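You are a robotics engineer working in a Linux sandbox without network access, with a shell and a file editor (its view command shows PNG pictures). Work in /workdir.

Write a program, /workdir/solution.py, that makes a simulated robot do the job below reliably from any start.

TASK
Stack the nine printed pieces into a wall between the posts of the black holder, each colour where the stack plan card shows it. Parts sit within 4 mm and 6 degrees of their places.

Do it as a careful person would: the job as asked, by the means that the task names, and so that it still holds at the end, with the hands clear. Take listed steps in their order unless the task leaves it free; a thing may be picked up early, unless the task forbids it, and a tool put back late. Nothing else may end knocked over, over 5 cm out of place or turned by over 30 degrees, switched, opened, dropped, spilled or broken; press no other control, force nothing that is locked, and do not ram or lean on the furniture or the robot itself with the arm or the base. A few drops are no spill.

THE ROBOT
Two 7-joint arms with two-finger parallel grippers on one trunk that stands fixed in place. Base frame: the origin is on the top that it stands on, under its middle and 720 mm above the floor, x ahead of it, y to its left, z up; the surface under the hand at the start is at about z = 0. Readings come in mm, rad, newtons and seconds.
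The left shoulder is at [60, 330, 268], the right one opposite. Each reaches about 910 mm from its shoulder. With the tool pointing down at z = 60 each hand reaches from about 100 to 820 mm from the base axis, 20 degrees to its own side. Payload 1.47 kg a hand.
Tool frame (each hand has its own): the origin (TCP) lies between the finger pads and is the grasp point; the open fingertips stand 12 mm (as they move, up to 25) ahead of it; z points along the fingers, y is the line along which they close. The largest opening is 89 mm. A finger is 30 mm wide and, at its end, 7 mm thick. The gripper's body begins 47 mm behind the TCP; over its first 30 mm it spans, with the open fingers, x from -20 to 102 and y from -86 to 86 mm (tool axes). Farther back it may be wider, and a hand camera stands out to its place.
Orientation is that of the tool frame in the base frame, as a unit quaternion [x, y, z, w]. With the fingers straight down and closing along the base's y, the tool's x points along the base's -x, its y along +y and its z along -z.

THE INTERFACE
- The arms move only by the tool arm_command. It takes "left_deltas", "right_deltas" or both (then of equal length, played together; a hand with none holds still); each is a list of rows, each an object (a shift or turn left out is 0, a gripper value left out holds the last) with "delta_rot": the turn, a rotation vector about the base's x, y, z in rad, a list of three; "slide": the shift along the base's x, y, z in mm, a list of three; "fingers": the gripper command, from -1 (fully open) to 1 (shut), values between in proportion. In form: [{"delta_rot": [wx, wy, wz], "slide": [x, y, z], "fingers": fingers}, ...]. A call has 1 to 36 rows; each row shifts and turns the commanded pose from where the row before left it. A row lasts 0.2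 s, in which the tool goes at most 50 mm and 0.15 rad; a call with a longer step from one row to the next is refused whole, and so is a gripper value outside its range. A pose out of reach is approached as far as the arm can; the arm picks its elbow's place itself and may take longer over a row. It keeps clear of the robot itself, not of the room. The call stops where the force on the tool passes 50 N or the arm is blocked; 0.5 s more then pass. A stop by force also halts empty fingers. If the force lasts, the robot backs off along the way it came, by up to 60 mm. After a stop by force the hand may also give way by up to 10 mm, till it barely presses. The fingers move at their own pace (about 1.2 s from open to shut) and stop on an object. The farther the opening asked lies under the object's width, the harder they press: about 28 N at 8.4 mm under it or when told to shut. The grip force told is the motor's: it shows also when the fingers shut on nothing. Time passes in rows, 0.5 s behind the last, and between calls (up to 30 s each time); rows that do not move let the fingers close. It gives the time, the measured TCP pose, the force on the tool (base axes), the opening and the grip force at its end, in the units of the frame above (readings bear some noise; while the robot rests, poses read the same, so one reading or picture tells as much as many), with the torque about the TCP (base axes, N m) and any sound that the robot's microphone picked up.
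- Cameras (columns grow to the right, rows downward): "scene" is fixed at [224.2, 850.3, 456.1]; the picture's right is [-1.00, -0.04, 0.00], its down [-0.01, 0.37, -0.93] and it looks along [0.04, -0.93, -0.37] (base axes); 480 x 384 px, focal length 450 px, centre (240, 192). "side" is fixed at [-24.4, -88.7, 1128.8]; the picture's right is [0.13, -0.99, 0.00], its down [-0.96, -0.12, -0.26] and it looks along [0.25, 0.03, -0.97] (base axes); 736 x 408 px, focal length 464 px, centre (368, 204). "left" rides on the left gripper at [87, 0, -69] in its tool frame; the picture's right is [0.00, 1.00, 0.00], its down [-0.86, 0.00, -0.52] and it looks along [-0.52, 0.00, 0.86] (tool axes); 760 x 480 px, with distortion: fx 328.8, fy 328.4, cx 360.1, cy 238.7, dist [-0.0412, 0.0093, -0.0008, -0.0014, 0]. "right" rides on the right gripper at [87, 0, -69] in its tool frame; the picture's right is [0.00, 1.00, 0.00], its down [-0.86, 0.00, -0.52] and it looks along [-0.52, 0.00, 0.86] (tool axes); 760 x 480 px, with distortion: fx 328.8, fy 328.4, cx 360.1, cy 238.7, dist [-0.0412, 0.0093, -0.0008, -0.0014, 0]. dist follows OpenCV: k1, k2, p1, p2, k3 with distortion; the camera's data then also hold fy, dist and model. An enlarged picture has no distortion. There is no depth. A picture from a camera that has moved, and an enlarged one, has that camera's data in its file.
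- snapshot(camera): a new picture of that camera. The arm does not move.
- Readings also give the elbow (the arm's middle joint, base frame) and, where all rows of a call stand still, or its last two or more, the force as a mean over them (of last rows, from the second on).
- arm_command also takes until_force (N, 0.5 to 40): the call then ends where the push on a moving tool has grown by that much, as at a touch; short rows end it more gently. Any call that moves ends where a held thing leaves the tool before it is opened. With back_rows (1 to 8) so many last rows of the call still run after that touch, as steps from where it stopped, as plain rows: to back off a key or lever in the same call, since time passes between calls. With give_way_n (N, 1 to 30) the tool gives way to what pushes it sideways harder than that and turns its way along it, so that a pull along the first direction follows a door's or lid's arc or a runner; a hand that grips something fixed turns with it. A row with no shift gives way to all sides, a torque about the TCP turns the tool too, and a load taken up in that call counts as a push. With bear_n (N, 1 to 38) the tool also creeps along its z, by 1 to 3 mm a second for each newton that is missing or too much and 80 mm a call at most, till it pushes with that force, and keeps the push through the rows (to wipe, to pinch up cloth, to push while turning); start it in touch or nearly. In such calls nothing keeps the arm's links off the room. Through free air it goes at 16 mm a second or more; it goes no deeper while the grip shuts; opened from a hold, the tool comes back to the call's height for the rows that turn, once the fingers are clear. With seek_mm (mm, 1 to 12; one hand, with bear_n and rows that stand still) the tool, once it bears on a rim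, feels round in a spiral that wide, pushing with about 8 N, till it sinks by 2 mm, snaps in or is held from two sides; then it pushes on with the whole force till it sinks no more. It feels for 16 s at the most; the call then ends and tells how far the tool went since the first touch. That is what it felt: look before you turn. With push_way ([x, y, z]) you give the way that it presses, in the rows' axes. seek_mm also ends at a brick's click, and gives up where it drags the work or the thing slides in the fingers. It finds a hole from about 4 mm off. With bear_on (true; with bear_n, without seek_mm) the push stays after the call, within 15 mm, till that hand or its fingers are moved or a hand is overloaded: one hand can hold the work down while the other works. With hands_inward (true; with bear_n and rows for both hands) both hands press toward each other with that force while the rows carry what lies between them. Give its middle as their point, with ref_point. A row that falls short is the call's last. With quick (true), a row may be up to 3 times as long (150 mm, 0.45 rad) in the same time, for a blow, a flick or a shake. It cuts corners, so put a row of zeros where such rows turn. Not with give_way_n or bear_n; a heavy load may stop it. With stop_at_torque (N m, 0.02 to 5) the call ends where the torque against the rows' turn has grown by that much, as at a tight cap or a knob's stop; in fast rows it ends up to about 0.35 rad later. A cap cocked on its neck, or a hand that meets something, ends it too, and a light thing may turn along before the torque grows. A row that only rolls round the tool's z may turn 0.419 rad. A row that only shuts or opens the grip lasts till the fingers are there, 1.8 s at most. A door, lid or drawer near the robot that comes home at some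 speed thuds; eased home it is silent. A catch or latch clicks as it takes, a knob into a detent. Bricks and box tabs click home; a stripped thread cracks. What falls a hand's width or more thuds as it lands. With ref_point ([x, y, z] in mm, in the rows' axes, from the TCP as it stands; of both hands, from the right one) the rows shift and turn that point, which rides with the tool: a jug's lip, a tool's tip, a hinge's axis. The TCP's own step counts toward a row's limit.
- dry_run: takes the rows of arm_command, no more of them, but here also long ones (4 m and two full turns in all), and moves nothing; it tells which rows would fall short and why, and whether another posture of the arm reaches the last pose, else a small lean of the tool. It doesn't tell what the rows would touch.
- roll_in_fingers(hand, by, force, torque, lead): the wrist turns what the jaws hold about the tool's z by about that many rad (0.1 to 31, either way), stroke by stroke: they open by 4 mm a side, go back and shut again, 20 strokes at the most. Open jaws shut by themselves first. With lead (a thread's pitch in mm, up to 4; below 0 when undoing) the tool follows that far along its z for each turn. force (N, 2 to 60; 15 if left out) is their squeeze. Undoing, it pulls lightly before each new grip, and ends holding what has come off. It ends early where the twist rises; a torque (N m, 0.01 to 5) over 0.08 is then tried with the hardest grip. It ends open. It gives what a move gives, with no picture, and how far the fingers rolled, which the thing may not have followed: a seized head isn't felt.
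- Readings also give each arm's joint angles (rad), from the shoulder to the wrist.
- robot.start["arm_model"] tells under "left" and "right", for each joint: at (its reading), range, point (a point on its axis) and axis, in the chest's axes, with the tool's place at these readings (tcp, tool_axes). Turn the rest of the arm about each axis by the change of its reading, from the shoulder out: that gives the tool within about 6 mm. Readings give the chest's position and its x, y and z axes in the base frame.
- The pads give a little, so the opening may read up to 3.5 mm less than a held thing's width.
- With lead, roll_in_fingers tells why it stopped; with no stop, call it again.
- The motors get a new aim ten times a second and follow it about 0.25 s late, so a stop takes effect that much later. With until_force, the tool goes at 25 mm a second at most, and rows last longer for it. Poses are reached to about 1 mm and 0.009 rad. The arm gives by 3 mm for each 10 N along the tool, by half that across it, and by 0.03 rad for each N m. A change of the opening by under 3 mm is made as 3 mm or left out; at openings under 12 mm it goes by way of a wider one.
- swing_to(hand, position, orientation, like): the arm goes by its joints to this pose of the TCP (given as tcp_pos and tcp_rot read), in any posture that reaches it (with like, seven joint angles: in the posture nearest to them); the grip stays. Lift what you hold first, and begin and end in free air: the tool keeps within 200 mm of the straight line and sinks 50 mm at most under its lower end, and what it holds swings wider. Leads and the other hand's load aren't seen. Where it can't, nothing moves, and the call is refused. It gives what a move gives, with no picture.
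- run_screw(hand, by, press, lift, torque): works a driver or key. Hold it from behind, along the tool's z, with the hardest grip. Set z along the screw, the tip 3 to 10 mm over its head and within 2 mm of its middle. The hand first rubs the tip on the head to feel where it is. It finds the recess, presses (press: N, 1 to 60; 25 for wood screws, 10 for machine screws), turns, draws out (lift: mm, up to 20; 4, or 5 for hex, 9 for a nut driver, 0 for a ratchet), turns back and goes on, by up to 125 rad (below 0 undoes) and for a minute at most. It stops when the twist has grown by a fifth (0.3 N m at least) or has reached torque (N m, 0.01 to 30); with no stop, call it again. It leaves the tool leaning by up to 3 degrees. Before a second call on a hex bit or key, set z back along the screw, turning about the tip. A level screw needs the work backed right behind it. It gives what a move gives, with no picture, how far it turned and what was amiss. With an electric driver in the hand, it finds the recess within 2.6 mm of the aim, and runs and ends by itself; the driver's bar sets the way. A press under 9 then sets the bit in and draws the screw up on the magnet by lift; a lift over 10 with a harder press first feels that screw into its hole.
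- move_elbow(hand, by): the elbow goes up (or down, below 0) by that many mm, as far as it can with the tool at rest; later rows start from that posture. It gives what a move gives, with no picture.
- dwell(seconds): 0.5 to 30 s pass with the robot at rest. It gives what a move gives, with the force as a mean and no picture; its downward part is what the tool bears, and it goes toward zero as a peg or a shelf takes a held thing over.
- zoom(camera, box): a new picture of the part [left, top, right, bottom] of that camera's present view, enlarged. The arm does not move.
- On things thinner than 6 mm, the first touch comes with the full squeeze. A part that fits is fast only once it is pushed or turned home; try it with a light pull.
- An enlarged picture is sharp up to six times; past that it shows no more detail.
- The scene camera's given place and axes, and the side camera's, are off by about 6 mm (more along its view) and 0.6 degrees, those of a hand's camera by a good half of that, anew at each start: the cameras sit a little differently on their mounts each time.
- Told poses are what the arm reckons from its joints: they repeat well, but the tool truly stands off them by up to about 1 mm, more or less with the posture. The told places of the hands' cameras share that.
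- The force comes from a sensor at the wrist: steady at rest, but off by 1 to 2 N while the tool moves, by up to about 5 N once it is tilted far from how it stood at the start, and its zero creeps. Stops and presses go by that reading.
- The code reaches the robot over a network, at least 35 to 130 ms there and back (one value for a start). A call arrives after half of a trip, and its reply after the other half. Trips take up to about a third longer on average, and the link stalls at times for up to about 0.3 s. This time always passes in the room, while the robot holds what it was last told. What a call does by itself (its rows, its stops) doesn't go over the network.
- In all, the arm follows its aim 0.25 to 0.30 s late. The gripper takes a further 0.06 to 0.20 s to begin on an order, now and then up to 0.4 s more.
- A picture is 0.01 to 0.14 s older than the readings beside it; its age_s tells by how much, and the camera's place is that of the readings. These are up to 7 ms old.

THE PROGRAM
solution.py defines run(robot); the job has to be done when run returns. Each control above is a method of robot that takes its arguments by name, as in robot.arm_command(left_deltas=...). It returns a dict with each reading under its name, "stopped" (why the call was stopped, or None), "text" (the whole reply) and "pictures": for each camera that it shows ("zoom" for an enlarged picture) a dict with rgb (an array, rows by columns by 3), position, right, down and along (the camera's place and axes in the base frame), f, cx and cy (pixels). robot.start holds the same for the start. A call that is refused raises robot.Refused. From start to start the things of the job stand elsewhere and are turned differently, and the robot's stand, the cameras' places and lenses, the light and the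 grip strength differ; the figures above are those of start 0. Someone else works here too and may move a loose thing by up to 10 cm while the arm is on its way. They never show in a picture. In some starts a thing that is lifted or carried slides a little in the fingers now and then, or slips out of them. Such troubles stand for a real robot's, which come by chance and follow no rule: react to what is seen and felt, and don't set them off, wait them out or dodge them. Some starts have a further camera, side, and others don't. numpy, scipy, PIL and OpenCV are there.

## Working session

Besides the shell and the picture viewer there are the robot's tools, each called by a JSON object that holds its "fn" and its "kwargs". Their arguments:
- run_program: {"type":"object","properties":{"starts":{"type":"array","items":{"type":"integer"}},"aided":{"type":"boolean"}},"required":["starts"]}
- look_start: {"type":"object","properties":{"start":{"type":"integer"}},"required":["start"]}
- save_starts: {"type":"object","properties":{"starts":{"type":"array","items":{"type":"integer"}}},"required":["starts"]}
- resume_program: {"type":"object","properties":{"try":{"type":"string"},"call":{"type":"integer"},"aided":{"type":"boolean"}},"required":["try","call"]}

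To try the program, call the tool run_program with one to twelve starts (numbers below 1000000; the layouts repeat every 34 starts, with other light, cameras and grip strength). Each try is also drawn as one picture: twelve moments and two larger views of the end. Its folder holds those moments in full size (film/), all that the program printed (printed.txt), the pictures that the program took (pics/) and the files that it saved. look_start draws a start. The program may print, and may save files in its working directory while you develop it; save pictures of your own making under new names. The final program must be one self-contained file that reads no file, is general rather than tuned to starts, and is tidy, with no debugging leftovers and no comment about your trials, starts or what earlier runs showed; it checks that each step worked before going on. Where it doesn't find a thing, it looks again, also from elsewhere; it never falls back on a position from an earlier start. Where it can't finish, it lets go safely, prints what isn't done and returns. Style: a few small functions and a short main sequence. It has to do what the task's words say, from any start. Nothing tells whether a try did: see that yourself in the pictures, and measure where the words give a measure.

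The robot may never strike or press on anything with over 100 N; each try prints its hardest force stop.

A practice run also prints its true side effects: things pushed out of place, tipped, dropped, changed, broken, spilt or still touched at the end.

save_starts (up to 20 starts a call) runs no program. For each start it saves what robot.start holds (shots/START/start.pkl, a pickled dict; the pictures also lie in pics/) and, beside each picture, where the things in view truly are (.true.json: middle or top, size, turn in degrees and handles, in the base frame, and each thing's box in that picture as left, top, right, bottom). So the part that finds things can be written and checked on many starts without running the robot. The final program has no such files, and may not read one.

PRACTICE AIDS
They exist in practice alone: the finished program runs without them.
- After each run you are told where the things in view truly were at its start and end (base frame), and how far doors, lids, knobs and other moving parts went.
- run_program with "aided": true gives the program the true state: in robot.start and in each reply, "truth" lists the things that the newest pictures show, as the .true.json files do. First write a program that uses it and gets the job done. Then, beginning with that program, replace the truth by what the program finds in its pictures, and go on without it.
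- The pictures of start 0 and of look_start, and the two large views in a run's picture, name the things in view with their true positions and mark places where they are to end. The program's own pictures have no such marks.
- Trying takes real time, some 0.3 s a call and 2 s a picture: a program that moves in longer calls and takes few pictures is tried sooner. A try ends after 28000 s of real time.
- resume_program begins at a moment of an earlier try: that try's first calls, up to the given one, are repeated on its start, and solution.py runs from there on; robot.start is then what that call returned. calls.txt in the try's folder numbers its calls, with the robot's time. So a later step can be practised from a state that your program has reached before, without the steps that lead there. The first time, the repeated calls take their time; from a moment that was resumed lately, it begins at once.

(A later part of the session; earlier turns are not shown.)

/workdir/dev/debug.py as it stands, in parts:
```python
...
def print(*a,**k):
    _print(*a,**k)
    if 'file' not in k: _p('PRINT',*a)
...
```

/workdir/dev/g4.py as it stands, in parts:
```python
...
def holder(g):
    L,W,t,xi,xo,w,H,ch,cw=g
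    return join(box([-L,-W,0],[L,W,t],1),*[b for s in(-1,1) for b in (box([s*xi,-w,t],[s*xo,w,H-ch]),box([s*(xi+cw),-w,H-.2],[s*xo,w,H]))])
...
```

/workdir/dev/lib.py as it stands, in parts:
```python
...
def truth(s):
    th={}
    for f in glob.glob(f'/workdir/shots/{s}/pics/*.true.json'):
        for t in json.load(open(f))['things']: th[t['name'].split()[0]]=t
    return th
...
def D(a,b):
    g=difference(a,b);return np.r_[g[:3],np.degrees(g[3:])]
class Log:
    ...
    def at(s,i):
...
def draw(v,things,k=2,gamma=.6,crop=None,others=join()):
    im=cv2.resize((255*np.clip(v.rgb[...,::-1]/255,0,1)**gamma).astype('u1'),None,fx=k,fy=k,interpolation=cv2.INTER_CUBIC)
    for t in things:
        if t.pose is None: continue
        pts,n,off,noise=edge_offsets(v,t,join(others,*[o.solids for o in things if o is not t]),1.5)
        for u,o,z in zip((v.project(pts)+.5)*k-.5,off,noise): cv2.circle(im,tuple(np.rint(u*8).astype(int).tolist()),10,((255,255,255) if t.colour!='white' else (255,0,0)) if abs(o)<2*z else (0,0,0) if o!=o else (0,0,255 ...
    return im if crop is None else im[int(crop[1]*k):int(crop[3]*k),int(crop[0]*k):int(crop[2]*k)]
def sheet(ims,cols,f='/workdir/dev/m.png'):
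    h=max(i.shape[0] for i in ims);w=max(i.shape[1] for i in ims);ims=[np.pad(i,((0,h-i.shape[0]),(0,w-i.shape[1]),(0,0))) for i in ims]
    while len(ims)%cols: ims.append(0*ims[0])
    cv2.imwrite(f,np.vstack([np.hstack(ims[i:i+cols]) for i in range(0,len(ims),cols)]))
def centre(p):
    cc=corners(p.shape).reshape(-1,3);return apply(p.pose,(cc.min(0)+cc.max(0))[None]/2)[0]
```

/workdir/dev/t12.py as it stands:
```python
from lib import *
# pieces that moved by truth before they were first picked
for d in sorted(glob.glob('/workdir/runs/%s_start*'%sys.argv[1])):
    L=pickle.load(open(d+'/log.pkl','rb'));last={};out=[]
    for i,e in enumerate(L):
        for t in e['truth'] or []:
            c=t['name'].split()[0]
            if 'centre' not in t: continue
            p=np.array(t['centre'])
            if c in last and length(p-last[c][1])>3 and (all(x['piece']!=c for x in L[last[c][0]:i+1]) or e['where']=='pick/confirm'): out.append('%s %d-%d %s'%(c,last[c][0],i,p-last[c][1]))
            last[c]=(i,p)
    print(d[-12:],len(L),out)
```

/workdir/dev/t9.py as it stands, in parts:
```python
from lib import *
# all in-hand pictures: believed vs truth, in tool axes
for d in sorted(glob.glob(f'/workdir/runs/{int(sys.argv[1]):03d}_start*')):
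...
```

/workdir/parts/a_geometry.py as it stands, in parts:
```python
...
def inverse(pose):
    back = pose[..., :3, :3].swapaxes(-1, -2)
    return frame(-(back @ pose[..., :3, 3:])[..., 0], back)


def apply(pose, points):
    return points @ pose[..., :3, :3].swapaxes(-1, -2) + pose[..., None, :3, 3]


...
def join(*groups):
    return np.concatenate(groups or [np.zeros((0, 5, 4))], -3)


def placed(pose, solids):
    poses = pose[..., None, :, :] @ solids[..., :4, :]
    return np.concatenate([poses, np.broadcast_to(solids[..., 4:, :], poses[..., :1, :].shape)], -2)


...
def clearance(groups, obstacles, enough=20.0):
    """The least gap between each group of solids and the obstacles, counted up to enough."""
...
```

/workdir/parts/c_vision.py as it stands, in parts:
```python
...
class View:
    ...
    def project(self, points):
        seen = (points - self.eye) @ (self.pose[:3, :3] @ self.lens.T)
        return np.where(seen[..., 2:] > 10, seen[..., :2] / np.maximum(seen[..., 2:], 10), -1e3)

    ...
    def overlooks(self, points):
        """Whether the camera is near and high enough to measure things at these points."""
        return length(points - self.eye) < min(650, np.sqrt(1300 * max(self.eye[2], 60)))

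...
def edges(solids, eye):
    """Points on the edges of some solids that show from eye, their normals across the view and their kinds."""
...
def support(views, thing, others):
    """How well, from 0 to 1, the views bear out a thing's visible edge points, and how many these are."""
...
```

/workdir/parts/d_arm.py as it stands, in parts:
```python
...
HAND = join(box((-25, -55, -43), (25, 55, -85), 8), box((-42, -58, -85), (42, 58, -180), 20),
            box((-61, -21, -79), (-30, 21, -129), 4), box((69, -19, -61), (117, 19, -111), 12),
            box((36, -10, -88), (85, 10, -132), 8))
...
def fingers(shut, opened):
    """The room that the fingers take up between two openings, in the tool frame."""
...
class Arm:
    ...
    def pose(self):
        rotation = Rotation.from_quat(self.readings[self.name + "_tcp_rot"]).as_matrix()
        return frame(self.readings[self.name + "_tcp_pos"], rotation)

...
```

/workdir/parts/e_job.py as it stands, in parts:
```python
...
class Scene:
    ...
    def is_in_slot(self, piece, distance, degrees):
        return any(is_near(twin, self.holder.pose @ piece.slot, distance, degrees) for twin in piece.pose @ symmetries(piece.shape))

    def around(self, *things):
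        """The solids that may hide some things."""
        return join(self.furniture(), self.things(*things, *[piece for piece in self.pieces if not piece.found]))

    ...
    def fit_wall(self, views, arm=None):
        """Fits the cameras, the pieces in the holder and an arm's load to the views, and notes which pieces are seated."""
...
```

```bash
cd /workdir; for s in 1033 1037 1038 1039 1043; do echo == $s; grep -E "PLAN (pink|white)|PRINT|SLIP" runs/013_start$s/trace.txt | cut -c1-150 | uniq; done; cd dev; python t12.py 013
```

```text
== 1033
PLAN pink left cost 16.8 at [ 185.33 -140.87   13.6 ] tilt 60 w 27 -> [221.39 345.2   34.57] 30
PRINT Trying again: the pink piece is not where it was expected
PLAN pink left cost 16.1 at [223.08 344.    34.57] tilt 60 w 27 -> [292.06 330.86  27.6 ] 57
PRINT Trying again: the pink piece is not where it was expected
PLAN pink left cost 15.5 at [298.34 342.67  20.61] tilt 45 w 27 -> [348.63 330.71  48.55] 45
PLAN pink left cost 12.5 at [347.91 330.46  48.55] tilt 30 w 27 -> [348.71 358.99  27.58] 33
PLAN pink left cost 3.9 at [348.65 358.54  27.58] tilt 27 w 27 -> wall 0
PLAN white right cost 20.2 at [331.45  10.41  13.64] tilt 45 w 27 -> [191.95 -78.99  34.65] 45
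PLAN white left cost 6.8 at [192.11 -79.26  34.65] tilt 60 w 27 -> wall 30
PRINT Trying again: no hand can move the purple piece
PRINT Not done: no hand can move the purple piece. Pieces not seen in their places: purple, blue.
PRINT real 1523 s, cpu 185 s, 136 pictures
== 1037
      SLIP True [-3.66  0.75  2.91  0.05  1.96  0.17] 0.88 97
PLAN pink right cost 14.7 at [ 325.01 -438.11   13.6 ] tilt 45 w 27 -> [ 262.46 -430.23   48.6 ] 45
      SLIP True [ -1.56  -0.17  -2.1    0.01 -12.63  -0.  ] 0.75 56
      SLIP True [ 1.74  0.11  1.34 -0.04 10.58  0.04] 0.92 55
PRINT Trying again: the pink piece is not where it was expected
PLAN pink right cost 17.4 at [ 223.87 -429.23   13.61] tilt 30 w 27 -> [ 302.46 -430.19   34.6 ] 60
PLAN pink right cost 15.8 at [ 302.96 -430.29   34.6 ] tilt 60 w 27 -> [ 422.44 -410.08   27.64] 57
PLAN pink right cost 4.0 at [ 421.89 -410.08   27.64] tilt 27 w 27 -> wall 0
      SLIP True [ 1.22 -0.43  4.08  0.06  1.48 -0.09] 0.91 179
PLAN white right cost 18.9 at [ 324.68 -282.34   13.62] tilt 30 w 27 -> [ 362.42 -390.14   34.6 ] 60
      SLIP True [ 1.86 -0.4   6.57 -0.08  7.87 -0.05] 0.82 56
PRINT Trying again: the white piece is not where it was expected
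PLAN white right cost 7.2 at [ 368.87 -390.5    34.6 ] tilt 60 w 27 -> wall 30
      SLIP True [ 4.93  0.07 10.27  0.04 -1.24  0.48] 0.63 195
PRINT Trying again: the wall has changed
PLAN white right cost 4.6 at [286.04 -84.39  97.52] tilt 1 w 27 -> wall 0
      SLIP True [ 0.67  0.57  9.94 -0.01 -1.13 -0.26] 0.94 128
PRINT The wall is built as the card shows it.
PRINT real 1934 s, cpu 220 s, 177 pictures
== 1038
PLAN pink left cost 16.2 at [511.85 -49.42  13.6 ] tilt 45 w 27 -> [331.74  20.    48.59] 45
      SLIP True [ -1.57   0.03  -3.05  -0.17 -15.15   0.15] 0.75 57
      SLIP True [ 3.1  -0.35  0.13 -0.18  8.25  0.14] 0.89 59
PRINT Trying again: the pink piece is not where it was expected
PLAN pink left cost 12.4 at [344.03  29.32  48.6 ] tilt 45 w 27 -> [311.76  -0.01  27.62] 18
PLAN pink left cost 3.9 at [312.33  -0.82  27.61] tilt 27 w 27 -> wall 0
      SLIP True [-3.55 -0.47 -2.28 -0.04 -4.72 -0.03] 0.67 21
      SLIP True [ 0.93 -0.18  5.89  0.01 12.13  0.  ] 0.71 21
PRINT Trying again: the pink piece has slid too far in the fingers
      SLIP True [ 3.    1.13 -1.45  0.27 -5.63 -0.04] 0.87 105
PLAN pink left cost 4.0 at [452.42 259.72  27.64] tilt 27 w 27 -> wall 0
PLAN white left cost 18.3 at [432.62 114.38  13.62] tilt 45 w 27 -> [351.72  60.01  34.59] 45
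PLAN white left cost 6.8 at [351.24  59.42  34.56] tilt 60 w 27 -> wall 30
PRINT The wall is built as the card shows it.
PRINT real 1764 s, cpu 200 s, 154 pictures
== 1039
      SLIP True [-1.38  1.15 -4.5   0.08 -3.16  0.01] 0.99 68
      SLIP True [-4.61 -0.52  3.    0.07 -2.51  0.06] 0.92 128
PLAN pink right cost 14.7 at [ 427.63 -407.13   13.62] tilt 45 w 27 -> [ 361.12 -350.4    48.61] 45
PRINT Trying again: the pink piece is not where it was expected
PLAN pink right cost 12.2 at [ 373.29 -352.63   48.59] tilt 45 w 27 -> [ 381.12 -350.44   27.65] 18
PLAN pink right cost 4.1 at [ 381.04 -351.11   27.64] tilt 27 w 27 -> wall 0
PLAN white right cost 17.9 at [ 395.74 -184.48   13.67] tilt 45 w 27 -> [ 300.99 -430.31   34.58] 45
PLAN white right cost 7.3 at [ 302.43 -430.28   34.61] tilt 60 w 27 -> wall 30
PRINT The wall is built as the card shows it.
PRINT real 1461 s, cpu 155 s, 137 pictures
== 1043
PLAN pink right cost 14.9 at [ 422.23 -203.67   13.62] tilt 45 w 27 -> [ 332.05 -260.15   48.48] 45
      SLIP True [ 3.14 -0.38  4.74 -0.1   0.25  0.09] 0.88 57
PRINT Trying again: the pink piece is not where it was expected
PLAN pink right cost 15.4 at [ 338.03 -251.32   13.6 ] tilt 45 w 55 -> [ 352.06 -220.16   48.5 ] 45
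PLAN pink right cost 12.5 at [ 352.04 -219.48   48.51] tilt 30 w 27 -> [ 372.07 -200.16   27.54] 33
PLAN pink right cost 4.0 at [ 372.02 -200.16   27.54] tilt 27 w 27 -> wall 0
PLAN white right cost 19.6 at [442.46  36.27  13.63] tilt 60 w 27 -> [ 412.09 -120.17   34.53] 30
PLAN white left cost 7.7 at [ 412.52 -120.22   34.53] tilt 60 w 27 -> wall 30
      SLIP True [-0.75  0.47  6.55 -0.02  0.59  0.19] 0.90 156
      SLIP True [-4.42 -0.41  3.37  0.39 -1.68 -0.02] 0.91 124
PRINT Trying again: the wall has changed
PRINT The wall is built as the card shows it.
PRINT real 1661 s, cpu 178 s, 151 pictures
13_start1032 162 []
13_start1033 136 []
13_start1035 139 []
13_start1036 169 []
13_start1037 177 []
13_start1038 154 []
13_start1039 137 []
13_start1040 145 []
13_start1041 154 []
13_start1042 136 []
13_start1043 151 []
13_start1044 136 []
```

```bash
cd /workdir; for s in 1033 1039 1043; do echo == $s; grep -m1 -B24 "pink piece is not where" runs/013_start$s/trace.txt | cut -c1-130 | grep -v swing_to; done; cd dev; python - <<'E'
from lib import *
g=Log(13,1039);g.at(55);print(g.truth['pink'])
E
```

```text
== 1033
  #180 pic 49 snapshot pick/confirm
  #181 left arm_command t=301/486 w=43.6 F=[-2.2 -1.   0.7]  
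      slide [-8.18 -2.48 -5.27] err [-0.22 -0.42 -0.43 -0.19  0.14  0.16]
  #182 left arm_command t=304/490 w=43.6 F=[-2.  -1.1  0.7]  
      slide [-46.23 -22.87 -29.57] err [ 0.13  0.27  0.17  0.3  -0.01 -0.21]
  #183 left arm_command t=306/492 w=27.2 F=[-2.4 -1.1  1.3]  
  #184 left arm_command t=308/494 w=27.2 F=[-2.  -1.2  0.5]  
      slide [ 0.27 -0.37 49.83] err [-0.87  0.77  0.17  0.37  0.11 -0.28]
  #187 pic 50 snapshot set_on_table
      HOLD True [-0.26 -0.46  0.92  0.01  0.2  -0.01] 0.73 88
  #188 left arm_command t=318/514 w=27.2 F=[-1.6 -0.5  0.6]  
      slide [  0.58  -0.88 -41.63] err [ 0.32 -0.02  0.63  0.2  -0.24  0.2 ]
  #189 left arm_command t=320/517 w=27.2 F=[-1.5 -0.7  1.6] stopped in row 8 (left hand): the force on the tool changed by as much
      slide [ -0.32   0.02 -16.63] err [ 0.32 -0.32  7.33 -0.35  0.26  0.24]
  #190 pic 51 snapshot set_on_table
      HOLD True [ 0.83 -0.27 -0.49  0.    0.28 -0.01] 0.68 88
  #191 left arm_command t=324/528 w=43.2 F=[-1.6 -0.6  0.7]  
  #192 left arm_command t=326/529 w=43.2 F=[-1.7 -0.6  0.6]  
      slide [35.36 -3.72 60.3 ] err [-0.36 -0.28  0.3   0.07 -0.12 -0.14]
  #193 pic 52 snapshot set_on_table/confirm
PRINT Trying again: the pink piece is not where it was expected
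== 1039
  #212 pic 51 snapshot pick/confirm
  #213 right arm_command t=351/550 w=43.7 F=[-0.4 -0.6  0.4]  
      slide [ 1.38 -7.63 -6.57] err [-0.68  0.03  0.07  0.07  0.11  0.04]
  #214 right arm_command t=355/553 w=43.7 F=[ 0.1 -0.3  0.1]  
      slide [  3.35 -42.37 -42.49] err [ 0.75  0.77 -0.81  0.07  0.11  0.04]
  #215 right arm_command t=357/555 w=27.5 F=[-0.4 -0.4  0.3]  
  #216 right arm_command t=358/558 w=27.5 F=[ 0.4 -0.4  0.3]  
      slide [-0.75 -0.87 50.81] err [-0.25  0.67 -0.01  0.18  0.01 -0.01]
  #219 pic 52 snapshot set_on_table
      HOLD True [-1.18 -0.25  0.91 -0.07 -0.03  0.05] 0.95 55
  #220 right arm_command t=366/571 w=27.3 F=[-0.6 -0.5 -0.4]  
      slide [  1.2   -1.   -42.07] err [-0.5  -0.3  -0.23 -0.12 -0.03 -0.12]
  #221 right arm_command t=368/574 w=27.3 F=[-0.3 -0.4  0.5] stopped in row 7 (right hand): the force on the tool changed by as mu
      slide [  0.5    0.3  -15.77] err [-0.1   0.3   8.67 -0.09  0.07 -0.1 ]
  #222 pic 53 snapshot set_on_table
      HOLD True [-1.37  0.24  0.1   0.15  0.28 -0.13] 0.97 55
  #223 right arm_command t=369/577 w=43.3 F=[-0.2 -0.4  0. ]  
  #224 right arm_command t=371/579 w=43.3 F=[ 0.  -0.3 -0.4]  
      slide [ 43.42 -24.07  49.44] err [-0.02 -0.23  0.16  0.    0.    0.  ]
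  #225 pic 54 snapshot set_on_table/confirm
PRINT Trying again: the pink piece is not where it was expected
== 1043
PLAN pink right cost 14.9 at [ 422.23 -203.67   13.62] tilt 45 w 27 -> [ 332.05 -260.15   48.48] 45
  #207 pic 51 snapshot pick/confirm
  #208 right arm_command t=383/589 w=43.6 F=[ 0.4  0.1 -0.4]  
      slide [-2.01  8.38 -7.36] err [-0.39 -0.38 -0.44  0.32 -0.02 -0.01]
  #209 right arm_command t=386/592 w=43.6 F=[ 0.6  0.  -0.5]  
      slide [ -4.08  42.57 -41.99] err [-0.32 -0.57  0.29  0.32 -0.02 -0.01]
  #210 right arm_command t=388/594 w=27.1 F=[0.8 0.3 0.7]  
  #211 right arm_command t=389/596 w=27.1 F=[ 0.7 -0.2 -1.2]  
      slide [-0.08  0.27 49.31] err [-0.12 -0.27  0.29 -0.23  0.14 -0.03]
  #214 pic 52 snapshot set_on_table
      SLIP True [ 3.14 -0.38  4.74 -0.1   0.25  0.09] 0.88 57
  #215 right arm_command t=397/609 w=27.1 F=[ 0.  -0.6 -0.5]  
      slide [  0.55  -0.12 -36.68] err [ 0.25  0.12 -0.42  0.27 -0.19  0.07]
  #216 right arm_command t=399/612 w=27.1 F=[-0.3 -0.5  0.2] stopped in row 7 (right hand): the force on the tool changed by as mu
      slide [ -0.25  -0.12 -15.58] err [ 0.25  0.62  8.98  0.27 -0.04  0.07]
  #217 pic 53 snapshot set_on_table
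      HOLD True [-1.88  0.03  0.87  0.06 -0.16 -0.08] 0.89 56
  #218 right arm_command t=400/616 w=43.2 F=[-0.3 -0.5 -0.3]  
  #219 right arm_command t=402/618 w=43.2 F=[-0.3 -0.5 -0.5]  
      slide [49.65 -0.28 49.44] err [-0.65 -1.02  0.26 -0.   -0.15 -0.  ]
  #220 pic 54 snapshot set_on_table/confirm
PRINT Trying again: the pink piece is not where it was expected
{'name': 'pink l-shaped piece', 'centre': [380.0, -347.0, 42.0], 'size': [83.0, 55.0, 27.0], 'yaw': 57.0, 'tilt': 90, 'foot_top_z': [0.0, 83.0]}
```

```bash
cd /workdir/dev; cat > show2.py <<'E'
from lib import *
# show2.py cols scale run:start:idx,idx-idx ...   (draws the believed pose of the current piece)
ims=[]
for a in sys.argv[3:]:
    r,s,ii=a.split(':');g=Log(r,s)
    for i in [i for b in ii.split(',') for i in range(int(b.split('-')[0]),int(b.split('-')[-1])+1)]:
        v=g.at(i);im=(255*np.clip(v.rgb[...,::-1]/255,0,1)**.7).astype('u1').copy()
        if g.piece is not None and g.piece.pose is not None and os.environ.get('DRAW','1')=='1':
            for u in v.project(edges(g.piece.solids,v.eye)[0]): cv2.circle(im,tuple(np.rint(u).astype(int).tolist()),1,(255,255,255) if g.piece.colour!='white' else (255,0,0),-1)
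        k=float(sys.argv[2]);im=cv2.resize(im,None,fx=k,fy=k,interpolation=cv2.INTER_AREA)
        t=g.truth.get(g.e['piece'])
        if t: print(s,i,g.e['where'][-24:],g.e['piece'],t['centre'],t['yaw'],t.get('tilt'),t.get('foot_top_z'),'believed',centre(g.piece))
        cv2.putText(im,f"{s} {i} {g.e['where'][-22:]}",(4,im.shape[0]-6),0,.5,(255,255,255),1);ims.append(im)
sheet(ims,int(sys.argv[1]))
E
python show2.py 4 0.55 13:1033:50-53 13:1039:52-55 13:1043:52-55 13:1033:55-58
```

```text
1033 50 set_on_table pink [219.0, 325.0, 92.0] 76.0 90 [50.0, 134.0] believed [222.4 352.6  91.8]
1033 51 set_on_table pink [220.0, 324.0, 42.0] -174.0 90 [0.0, 84.0] believed [222.4 351.6  40.9]
1033 52 set_on_table/confirm pink [220.0, 324.0, 42.0] -97.0 90 [0.0, 83.0] believed [222.2 352.1  41.6]
1033 53 ock/inspect_wall/look_at pink [220.0, 324.0, 42.0] -97.0 90 [0.0, 83.0] believed [222.2 352.1  41.6]
1039 52 set_on_table pink [364.0, -343.0, 92.0] 151.0 88 [49.0, 134.0] believed [ 364.5 -344.2   91.5]
1039 53 set_on_table pink [365.0, -344.0, 42.0] 150.0 88 [0.0, 84.0] believed [ 364.5 -344.    42.3]
1039 54 set_on_table/confirm pink [380.0, -347.0, 42.0] 57.0 90 [0.0, 83.0] believed [ 364.5 -344.3   41.6]
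1039 55 ock/inspect_wall/look_at pink [380.0, -347.0, 42.0] 57.0 90 [0.0, 83.0] believed [ 376.3 -346.3   41.6]
1043 52 set_on_table pink [332.0, -253.0, 86.0] 177.0 86 [43.0, 129.0] believed [ 332.6 -253.4   91.4]
1043 53 set_on_table pink [332.0, -253.0, 43.0] -172.0 87 [0.0, 85.0] believed [ 332.3 -252.6   42.5]
1043 54 set_on_table/confirm pink [348.0, -250.0, 14.0] 145.0 0 [0.0, 27.0] believed [ 332.  -253.1   41.5]
1043 55 ock/inspect_wall/look_at pink [348.0, -250.0, 14.0] 145.0 0 [0.0, 27.0] believed [ 332.  -253.1   41.5]
1033 55 ake_stock/search/look_at pink [220.0, 324.0, 42.0] -97.0 90 [0.0, 83.0] believed [222.2 352.1  41.6]
1033 56 ake_stock/search/look_at pink [220.0, 324.0, 42.0] -97.0 90 [0.0, 83.0] believed [222.2 352.1  41.6]
1033 57 ake_stock/search/look_at pink [220.0, 324.0, 42.0] -97.0 90 [0.0, 83.0] believed [222.2 352.1  41.6]
1033 58 ake_stock/search/look_at pink [220.0, 324.0, 42.0] -97.0 90 [0.0, 83.0] believed [222.2 352.1  41.6]
```

View /workdir/dev/m.png

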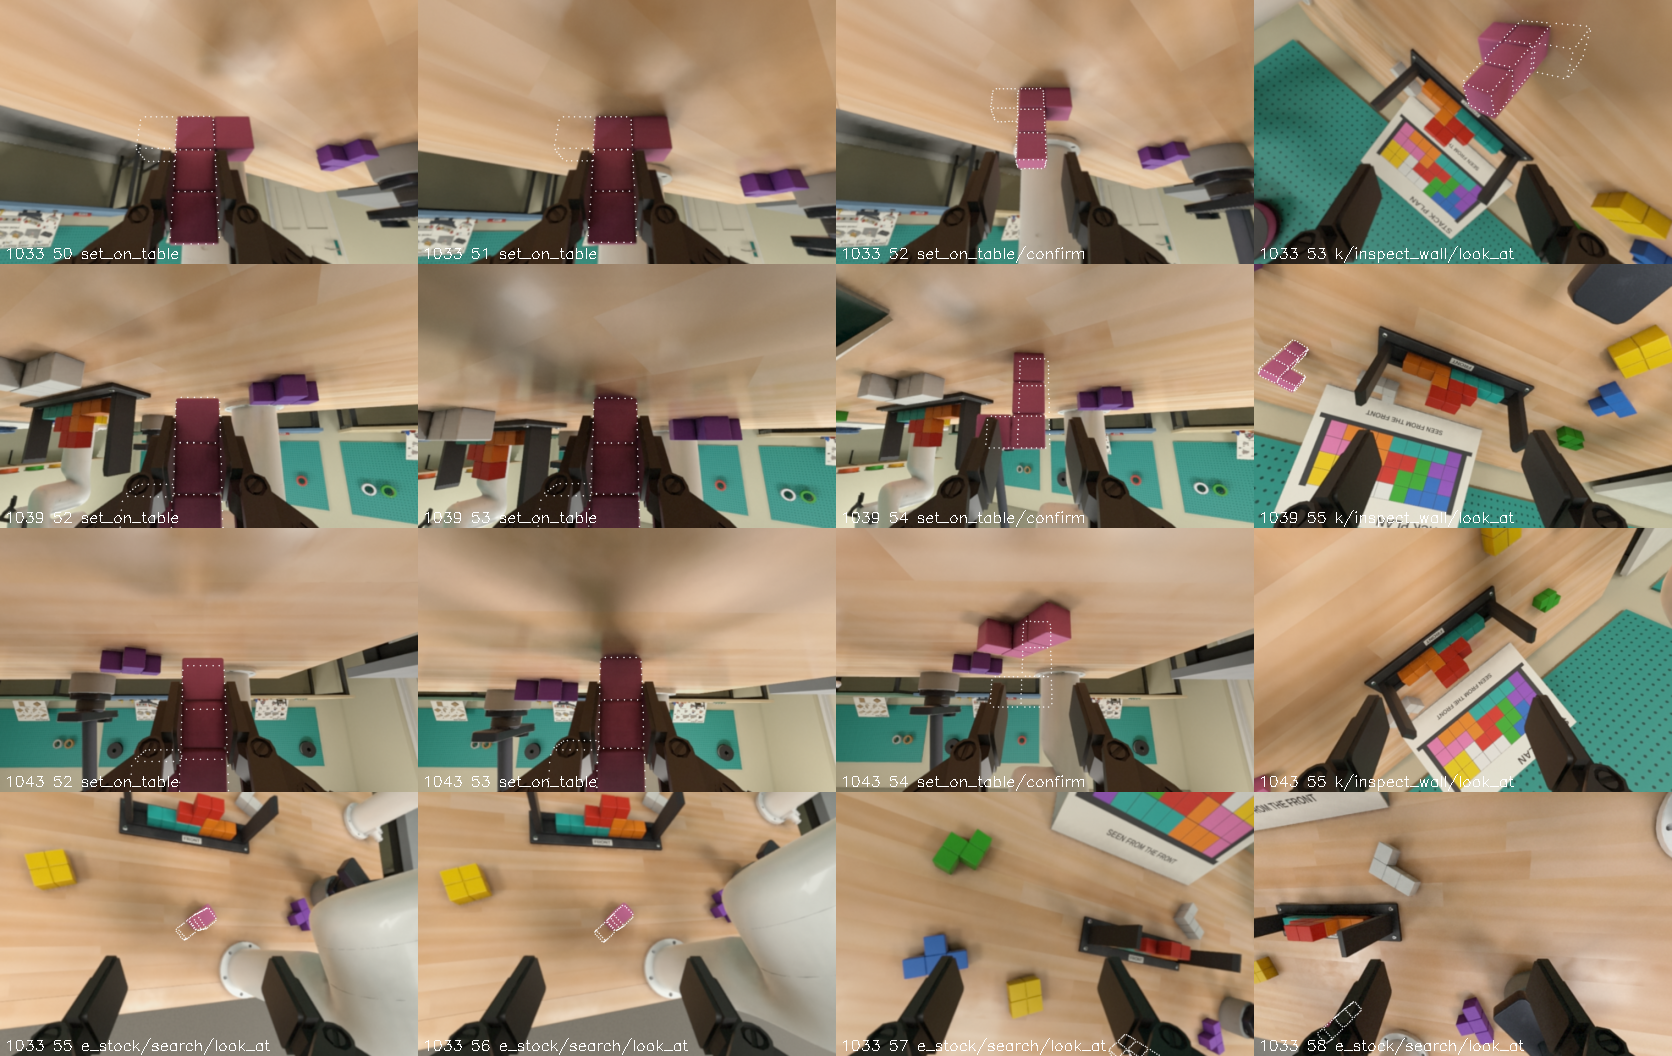

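```bash
cd /workdir/dev; python - <<'E'
from lib import *
for r,s,i in((13,1039,52),(13,1039,53),(13,1043,52),(13,1043,53),(12,14,54),(13,1037,None),(13,1038,None)):
    g=Log(r,s)
    if i is None: i=[k for k,e in enumerate(g.L) if e['piece']=='pink' and e['where']=='set_on_table'][0]
    g.at(i);a=g.arm;p=a.load
    print(s,i,apply(a.hold,p.shape[:,:3,3]).round(1).tolist())
    print('   gaps',[round(clearance(placed(a.hold[None],p.shape[k:k+1]),join(HAND,fingers(29,43)))[0],1) for k in range(4)])
g=Log(13,1033)
for i in range(0,50):
    v=g.at(i);p=g.P['pink']
    if p.pose is not None and ('pink' in g.truth): print(i,g.e['where'][-20:],centre(p),g.truth['pink']['centre'],'%.2f %d'%support([v],p,g.sc.around(p)),v.overlooks(p.pose[:3,3]))
E
```

```text
1039 52 [[-34.7, -28.0, -8.8], [5.0, 0.0, 30.8], [-14.9, 0.0, 11.0], [-34.7, 0.0, -8.8]]
   gaps [np.float64(-0.1), np.float64(0.9), np.float64(0.9), np.float64(0.9)]
1039 53 [[-35.9, -28.3, -7.9], [3.8, -0.2, 31.7], [-16.1, -0.2, 11.9], [-35.9, -0.3, -7.9]]
   gaps [np.float64(1.1), np.float64(0.7), np.float64(0.6), np.float64(1.7)]
1043 52 [[-36.1, -28.0, -8.2], [3.4, 0.0, 31.4], [-16.4, 0.0, 11.6], [-36.1, 0.0, -8.2]]
   gaps [np.float64(1.4), np.float64(0.9), np.float64(0.9), np.float64(2.1)]
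1043 53 [[-33.0, -28.4, -3.3], [6.7, -0.3, 36.1], [-13.2, -0.4, 16.3], [-33.1, -0.4, -3.4]]
   gaps [np.float64(-1.8), np.float64(0.6), np.float64(0.5), np.float64(0.5)]
14 54 [[-36.1, -28.0, -8.4], [3.6, 0.0, 31.1], [-16.2, 0.0, 11.3], [-36.1, 0.0, -8.4]]
   gaps [np.float64(1.3), np.float64(0.9), np.float64(0.9), np.float64(2.0)]
1037 58 [[-36.0, -28.0, -9.8], [3.4, 0.0, 30.0], [-16.3, 0.0, 10.1], [-36.0, 0.0, -9.8]]
   gaps [np.float64(1.3), np.float64(0.9), np.float64(0.9), np.float64(2.0)]
1038 48 [[-35.3, -28.0, -9.1], [4.4, 0.0, 30.4], [-15.4, 0.0, 10.6], [-35.3, 0.0, -9.1]]
   gaps [np.float64(0.5), np.float64(0.9), np.float64(0.9), np.float64(1.4)]
5 ey/calibrate/look_at [ 199.6 -141.6   13.6] [183.0, -118.0, 14.0] 0.00 0 True
6 pick/confirm [ 194.2 -141.2   13.6] [183.0, -118.0, 14.0] 0.00 0 True
7 set_on_table [ 194.2 -141.2   13.6] [183.0, -118.0, 14.0] 0.50 115 False
8 set_on_table [ 194.2 -141.2   13.6] [183.0, -118.0, 14.0] 0.65 84 False
9 set_on_table/confirm [ 194.2 -141.2   13.6] [183.0, -118.0, 14.0] 0.69 66 False
10 pick/confirm [ 194.2 -141.2   13.6] [183.0, -118.0, 14.0] 0.00 0 False
11 set_on_table [ 194.2 -141.2   13.6] [183.0, -118.0, 14.0] 0.00 0 False
12 set_on_table [ 194.2 -141.2   13.6] [183.0, -118.0, 14.0] 0.00 0 False
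13 set_on_table/confirm [ 194.2 -141.2   13.6] [183.0, -118.0, 14.0] 0.00 0 False
14 pick/confirm [ 194.2 -141.2   13.6] [183.0, -118.0, 14.0] 0.00 0 False
15 in_wall/measure_wall [ 194.2 -141.2   13.6] [183.0, -118.0, 14.0] 0.00 0 True
16 in_wall/measure_wall [ 194.2 -141.2   13.6] [183.0, -118.0, 14.0] 0.00 0 True
17 in_wall/measure_wall [ 194.2 -141.2   13.6] [183.0, -118.0, 14.0] 0.00 0 True
18 in_wall/measure_wall [ 194.2 -141.2   13.6] [183.0, -118.0, 14.0] 0.00 0 True
19 in_wall/measure_wall [ 194.2 -141.2   13.6] [183.0, -118.0, 14.0] 0.00 0 True
20 in_wall/measure_wall [ 194.2 -141.2   13.6] [183.0, -118.0, 14.0] 0.00 0 True
21 in_wall/measure_wall [ 194.2 -141.2   13.6] [183.0, -118.0, 14.0] 0.00 0 True
22 in_wall/measure_wall [ 194.2 -141.2   13.6] [183.0, -118.0, 14.0] 0.00 0 True
23 pick/confirm [ 194.2 -141.2   13.6] [183.0, -118.0, 14.0] 0.00 0 False
24 set_on_table [ 194.2 -141.2   13.6] [183.0, -118.0, 14.0] 0.57 156 False
25 set_on_table [ 194.2 -141.2   13.6] [183.0, -118.0, 14.0] 0.72 94 False
26 set_on_table/confirm [ 194.2 -141.2   13.6] [183.0, -118.0, 14.0] 0.53 142 False
27 pick/confirm [ 194.2 -141.2   13.6] [183.0, -118.0, 14.0] 0.40 17 False
28 in_wall/measure_wall [ 194.2 -141.2   13.6] [183.0, -118.0, 14.0] 0.00 0 False
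29 in_wall/measure_wall [ 194.2 -141.2   13.6] [183.0, -118.0, 14.0] 0.00 0 True
30 in_wall/measure_wall [ 194.2 -141.2   13.6] [183.0, -118.0, 14.0] 0.00 0 False
31 in_wall/measure_wall [ 194.2 -141.2   13.6] [183.0, -118.0, 14.0] 0.00 0 True
32 in_wall/measure_wall [ 194.2 -141.2   13.6] [183.0, -118.0, 14.0] 0.00 0 False
33 in_wall/measure_wall [ 194.2 -141.2   13.6] [183.0, -118.0, 14.0] 0.00 0 True
34 in_wall/measure_wall [ 194.2 -141.2   13.6] [183.0, -118.0, 14.0] 0.58 37 False
35 in_wall/measure_wall [ 194.2 -141.2   13.6] [183.0, -118.0, 14.0] 0.00 0 True
36 pick/confirm [ 194.2 -141.2   13.6] [183.0, -118.0, 14.0] 0.62 31 True
37 set_on_table [ 194.7 -144.    13.6] [183.0, -118.0, 14.0] 0.00 0 False
38 set_on_table [ 194.7 -144.    13.6] [183.0, -118.0, 14.0] 0.00 0 False
39 set_on_table/confirm [ 194.7 -144.    13.6] [183.0, -118.0, 14.0] 0.00 0 False
40 pick/confirm [ 194.7 -144.    13.6] [183.0, -118.0, 14.0] 0.00 0 False
41 in_wall/measure_wall [ 194.7 -144.    13.6] [183.0, -118.0, 14.0] 0.00 0 True
42 in_wall/measure_wall [ 194.7 -144.    13.6] [183.0, -118.0, 14.0] 0.00 0 True
43 in_wall/measure_wall [ 194.7 -144.    13.6] [183.0, -118.0, 14.0] 0.00 0 True
44 in_wall/measure_wall [ 194.7 -144.    13.6] [183.0, -118.0, 14.0] 0.00 0 True
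45 in_wall/measure_wall [ 194.7 -144.    13.6] [183.0, -118.0, 14.0] 0.00 0 True
46 in_wall/measure_wall [ 194.7 -144.    13.6] [183.0, -118.0, 14.0] 0.00 0 True
47 in_wall/measure_wall [ 194.7 -144.    13.6] [183.0, -118.0, 14.0] 0.00 0 True
48 in_wall/measure_wall [ 194.7 -144.    13.6] [183.0, -118.0, 14.0] 0.00 0 True
49 pick/confirm [ 194.7 -144.    13.6] [183.0, -118.0, 14.0] 0.39 125 True
```

```bash
cd /workdir; cat > dev/tr.sh <<'E'
#!/bin/bash
# tr.sh run start pattern before after [m]
grep -m${6:-1} -B$4 -A$5 "$3" /workdir/runs/$(printf %03d $1)_start$2/trace.txt | grep -v -E "swing_to.*\]  $|dwell" | sed -E 's/: the force on the tool changed.*//; s/ t=[0-9\/]+//; s/arm_command/cmd/; s/ +/ /g; s/\[ /[/g' | awk '/ cmd /{printf "%s",$0; getline n; if(n~/slide/){print n}else{print ""; print n}; next}{print}' | cut -c1-190
E
chmod +x dev/tr.sh; for s in 1032 1043 1037; do echo == $s; dev/tr.sh 13 $s "wall has changed" 26 14; done
```

```text
== 1032
 #568 left cmd w=71.6 F=[-3.6 1.2 -1.1] 
 #569 left cmd w=71.6 F=[-3.5 1. -1. ] 
 slide [6.93 60.22 35.01] err [-0.43 -0.52 -0.41 0.07 0.07 -0.04]
 #570 pic 141 snapshot set_on_table/confirm
PLAN blue left cost 6.2 at [312.95 329.37 41.55] tilt 45 w 27 -> wall 45
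 #573 left cmd w=43.6 F=[-2.1 -1.1 -0.2] 
 #574 pic 142 snapshot pick/confirm
 #575 left cmd w=43.6 F=[-2.4 -1.4 -0.3]  slide [-6.09 2.02 -7.64] err [0.19 0.48 -0.06 0.13 0.07 -0.09]
 #576 left cmd w=43.6 F=[-2.5 -1. 0. ]  slide [-42.43 3.43 -42.37] err [0.03 -0.23 0.27 0.13 0.07 -0.09]
 #577 left cmd w=27.2 F=[-2.6 -1.1 0.3] 
 #578 left cmd w=27.2 F=[-2.7 -1.2 -1. ] 
 slide [-0.03 0.23 49.63] err [0.23 -0.33 0.77 0.08 0.11 -0.2 ]
 #582 right cmd w=88.4 F=[1.3 -0.4 -0.4] 
 #584 pic 143 snapshot set_in_wall/measure_wall
 #585 pic 144 zoom set_in_wall/measure_wall
 wall tea 0.99/23 ora 0.51/53 red 0.70/42 pin? 0.46/78 whi 0.91/213 gre 0.75/123 yel 0.83/177 pur 0.83/55
 HOLD True [-1.37 -0.44 1.79 0.05 -0.09 -0.47] 0.80 142
 wall tea 1.00/27 ora 0.60/90 red 0.69/42 pin! 0.62/75 whi 0.91/213 gre 0.74/123 yel 0.84/177 pur 0.82/56
PRINT Trying again: the wall has changed
 #586 left cmd w=27.2 F=[-2.4 0.8 -1.2]  slide [0.72 0.11 9.88] err [0.38 0.89 -0.28 -0.16 -0.26 0.24]
 #589 pic 145 snapshot take_stock/put_down
 HOLD True [-0.99 -1.84 1.45 -0.29 -0.06 0.26] 0.91 57
 #591 pic 146 snapshot take_stock/put_down/set_on_table
 HOLD True [-0.36 0.05 -1.06 -0.17 -0.15 0.15] 0.94 44
 #592 left cmd w=27.2 F=[0.1 -0.1 -0.4]  slide [0.14 -0.19 -43.29] err [0.26 0.79 -0.31 0.11 -0.14 -0.23]
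 #593 left cmd w=27.2 F=[-0.4 -0.2 0.3] stopped in row 7 (left hand) slide [-0.26 -0.79 -15.69] err [-0.14 -0.01 8.49 0.04 -0.05 -0.23]
 #594 pic 147 snapshot take_stock/put_down/set_on_table
== 1043
 #523 left cmd w=71.6 F=[1.4 -0.6 0.9] 
 #524 left cmd w=71.6 F=[1.3 -0.3 0.7] 
 slide [-16.37 59.54 33.26] err [-0.63 0.16 -0.76 -0.11 -0.04 0.11]
 #525 pic 130 snapshot set_on_table/confirm
PLAN blue left cost 6.2 at [351.91 420.23 41.62] tilt 45 w 27 -> wall 45
 #528 left cmd w=43.6 F=[-1.1 1.8 -0.6] 
 #529 pic 131 snapshot pick/confirm
 #530 left cmd w=43.6 F=[-1.1 1.7 -0.4]  slide [-5.2 -4.9 -7.07] err [-0.5 0.1 -0.03 -0.19 -0.24 0.15]
 #531 left cmd w=43.6 F=[-1.2 1.8 -0.4]  slide [-41.05 -8.65 -42.4 ] err [-0.55 -0.65 0.2 -0.02 0.19 0.07]
 #532 left cmd w=27.7 F=[-1.2 1.8 -0.4] 
 #533 left cmd w=27.7 F=[-1.2 1.9 -0.8] 
 slide [0.55 0.65 49.8 ] err [-0.25 -0.05 0.5 0.1 0.05 0.02]
 #539 pic 132 snapshot set_in_wall/measure_wall
 #540 pic 133 zoom set_in_wall/measure_wall
 wall tea 1.00/17 ora 0.47/54 red 0.72/48 pin? 0.38/46 whi 0.95/203 gre 0.91/122 yel 0.80/161 pur 0.91/51
 HOLD True [-2.96 0.17 2.15 0.29 -0.27 -0.17] 0.90 140
 wall tea 1.00/17 ora 0.53/77 red 0.74/47 pin! 0.53/51 whi 0.95/203 gre 0.90/123 yel 0.80/161 pur 0.91/51
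PRINT Trying again: the wall has changed
 #541 left cmd w=27.7 F=[0.6 0.1 0.3]  slide [-0.45 0.44 10.15] err [-0.35 -0.04 0.65 -0.1 -0.22 -0.15]
 #544 pic 134 snapshot take_stock/put_down
 HOLD True [-0.09 -0.04 0.23 -0.06 -0.07 0.06] 0.84 55
 #547 pic 135 snapshot take_stock/put_down/set_on_table
 HOLD True [0.42 -0.59 0.03 0.08 0.15 -0.08] 0.89 55
 #548 left cmd w=27.7 F=[-0.1 0.9 -0.4]  slide [-0.99 0.6 -42.23] err [0.19 -0.1 -0.37 0.05 -0.19 0.06]
 #549 left cmd w=27.7 F=[-0.1 0.9 0.9] stopped in row 9 (left hand) slide [-0.19 0.1 -15.63] err [-0.11 0.2 7.53 0.05 -0.19 0.06]
== 1037
 slide [0.48 0.21 49.47] err [-0.38 0.49 0.43 -0.1 -0.07 0.04]
 #413 right cmd w=88.3 F=[0.4 -0.2 -0.3] 
 #415 pic 102 snapshot set_in_wall/measure_wall
 #416 pic 103 zoom set_in_wall/measure_wall
 wall tea 0.97/42 ora 0.50/34 red 0.77/168 pin 0.67/137 whi 0.79/230
 HOLD True [0.97 0.66 1. 0.32 0.07 0.26] 0.93 128
 wall tea 0.98/40 ora 0.49/34 red 0.78/168 pin 0.65/131 whi 0.79/230
 MEASURE 2 slot off [7.73 -58.78 104.81 -0.06 0.17 -0.56] vs truth [-0. 0.28 -0.6 ]
 #417 left cmd w=27.2 F=[0.3 -0.1 -0.2]  slide [-1.37 -0.23 1.15] err [0.27 0.73 -0.15 0.16 0.1 -0.05]
 #418 left cmd w=27.2 F=[0.3 -0.3 -0.3]  slide [59.73 -0.67 -9.85] err [-0.03 0.17 0.05 0.24 0.18 -0.08]
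 entry [-1.8 -0.4]
 #419 left cmd w=27.2 F=[0.4 -0.1 -0.1]  slide [0.02 9.63 -0.05] err [0.08 -0.23 -0.65 -0.45 -0.16 -0.03]
 #421 pic 104 snapshot set_in_wall/measure_wall
 #422 pic 105 zoom set_in_wall/measure_wall
 wall tea 0.00/0 ora 0.00/0 red 0.76/103 pin 0.83/55 whi 0.87/96
 HOLD True [-0.28 0.09 -0.48 -0.09 -0.08 -0.1 ] 0.91 138
 wall tea 0.00/0 ora 0.00/0 red 0.78/104 pin 0.83/55 whi? 0.89/96
PRINT Trying again: the wall has changed
 #423 left cmd w=27.2 F=[0.4 -0.2 -0.2]  slide [-0.08 0.43 10.55] err [0.48 -0.43 -0.05 0.16 0.1 -0.05]
 #426 pic 106 snapshot take_stock/put_down
 HOLD True [0.59 0.24 0.3 0.01 -0.07 -0.03] 0.98 59
 #429 pic 107 snapshot take_stock/put_down/set_on_table
 HOLD True [-1.67 -2. 0.94 -0.04 0.19 -0.07] 0.99 59
 #430 left cmd w=27.2 F=[0.7 -0.5 -0.8]  slide [-1.64 -2.12 -40.82] err [0.04 0.52 0.42 -0.1 -0.34 -0.28]
 #431 left cmd w=27.2 F=[0.7 -0.3 0.1] stopped in row 8 (left hand) slide [-0.04 -0.52 -16.42] err [0.34 0.32 7.22 -0.11 -0.18 0.05]
```

```bash
cd /workdir/dev; cat > show3.py <<'E'
from lib import *
# show3.py cols scale run:start:idx,..  fit_wall on the listed views and draw
ims=[]
for a in sys.argv[3:]:
    r,s,ii=a.split(':');g=Log(r,s);I=[int(x) for x in ii.split(',')];V=[g.at(i) for i in I];tr=dict(g.truth);g.at(I[0]);tr.update(g.truth)
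    g.sc.fit_wall(V)
    th=[g.sc.holder]+[p for p in g.sc.pieces if g.sc.is_in_slot(p,10,15) or p is g.piece]
    for p in th[1:]: print(s,p.colour,p.seated,D(p.slot,inverse(g.sc.holder.pose)@p.pose),['%.2f/%d'%support([v],p,g.sc.around(p)) for v in V],(tr[p.colour]['centre'],tr[p.colour]['tilt'],(centre(p)-tr[p.colour]['centre'])@g.sc.holder.pose[:3,:3]) if p.colour in tr else '')
    for v in V: print('   view',D(v.told,v.pose));ims.append(cv2.resize(draw(v,th),None,fx=float(sys.argv[2])/2,fy=float(sys.argv[2])/2,interpolation=cv2.INTER_AREA))
sheet(ims,int(sys.argv[1]))
E
python show3.py 2 1.1 13:1032:143,144 13:1037:104,105
```

```text
1032 teal True [ 0.8 -0.   0.7  0.4 -0.8  0.1] ['1.00/17', '0.00/6'] ([332.0, -8.0, 22.0], 90, array([1.2, 0.7, 0.3]))
1032 orange True [ 0.3 -0.3  0.9  0.4 -0.  -0.4] ['0.47/42', '0.00/11'] ([332.0, -106.0, 36.0], 90, array([0.7, 0.3, 0.5]))
1032 red True [ 1.   0.4 -0.6  0.6  0.2  0.3] ['0.70/42', '0.00/0'] ([332.0, -50.0, 63.0], 90, array([ 1.4,  1.1, -0. ]))
1032 pink False [ 0.5 -0.4 -0.   1.9 -1.3  0.2] ['0.58/59', '0.00/19'] ([331.0, -133.0, 36.0], 90, array([ 2.1,  1.4, -0.6]))
1032 white True [-0.4 -1.1 -0.4 -0.3 -0.1  0.3] ['0.90/132', '0.92/81'] ([331.0, -78.0, 91.0], 90, array([0.1, 0.5, 0.1]))
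1032 green True [-0.  -0.1 -0.3  0.3  0.4 -0.1] ['0.79/74', '0.70/49'] ([332.0, -8.0, 77.0], 90, array([0.4, 0.6, 0.3]))
1032 yellow True [-0.3  0.8 -0.4  0.5 -0.4 -0.3] ['0.76/109', '0.94/68'] ([333.0, -148.0, 91.0], 90, array([0.1, 0.4, 0.2]))
1032 purple True [-0.3 -0.6  0.9 -0.9  1.2  1.2] ['0.00/0', '0.83/55'] ([332.0, 49.0, 50.0], 90, array([1.1, 0.3, 0.4]))
1032 blue False [  8.1 -60.8  78.1  -0.1  -0.   -0.1] ['0.58/55', '0.58/87'] ([272.0, 26.0, 167.0], 90, array([ 0.5, -0.1,  2.7]))
   view [-0.9 -0.3 -0.1 -0.   0.  -0. ]
   view [-0.3 -0.5  0.4 -0.  -0.  -0. ]
1037 teal True [-0.3 -0.3  0.4  0.2 -0.3  0.3] ['0.00/0', '0.00/0'] ([282.0, -8.0, 22.0], 90, array([-0.1, -0.2,  0. ]))
1037 orange True [ 0.   0.2  0.2  0.1 -0.2 -0.4] ['0.00/0', '0.00/0'] ([282.0, -106.0, 36.0], 90, array([ 0.2,  0.3, -0.2]))
1037 red True [-0.6 -0.2 -0.2  0.5 -0.  -0. ] ['0.93/66', '0.48/37'] ([282.0, -50.0, 63.0], 90, array([-0.4, -0.1,  0.4]))
1037 pink True [-1.  -0.1  0.4  0.9 -0.2 -0.2] ['0.00/0', '0.83/55'] ([282.0, -133.0, 36.0], 90, array([ 0.3,  0.2, -0.1]))
1037 white True [-0.7  3.  -0.7 -1.  -0.3  0.5] ['0.99/11', '0.85/85'] ([272.0, -78.0, 105.0], 0, array([ -0.5,  12.9, -14.2]))
1037 green False [-1.2  0.1 95.6  0.2 -0.5 -0. ] ['0.93/59', '0.83/76'] ([282.0, -7.0, 174.0], 90, array([-0. ,  0.2, -0.9]))
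   view [-0.7 -0.1  0.3 -0.  -0.  -0. ]
   view [-0.2 -0.5  0.3 -0.  -0.  -0. ]
```

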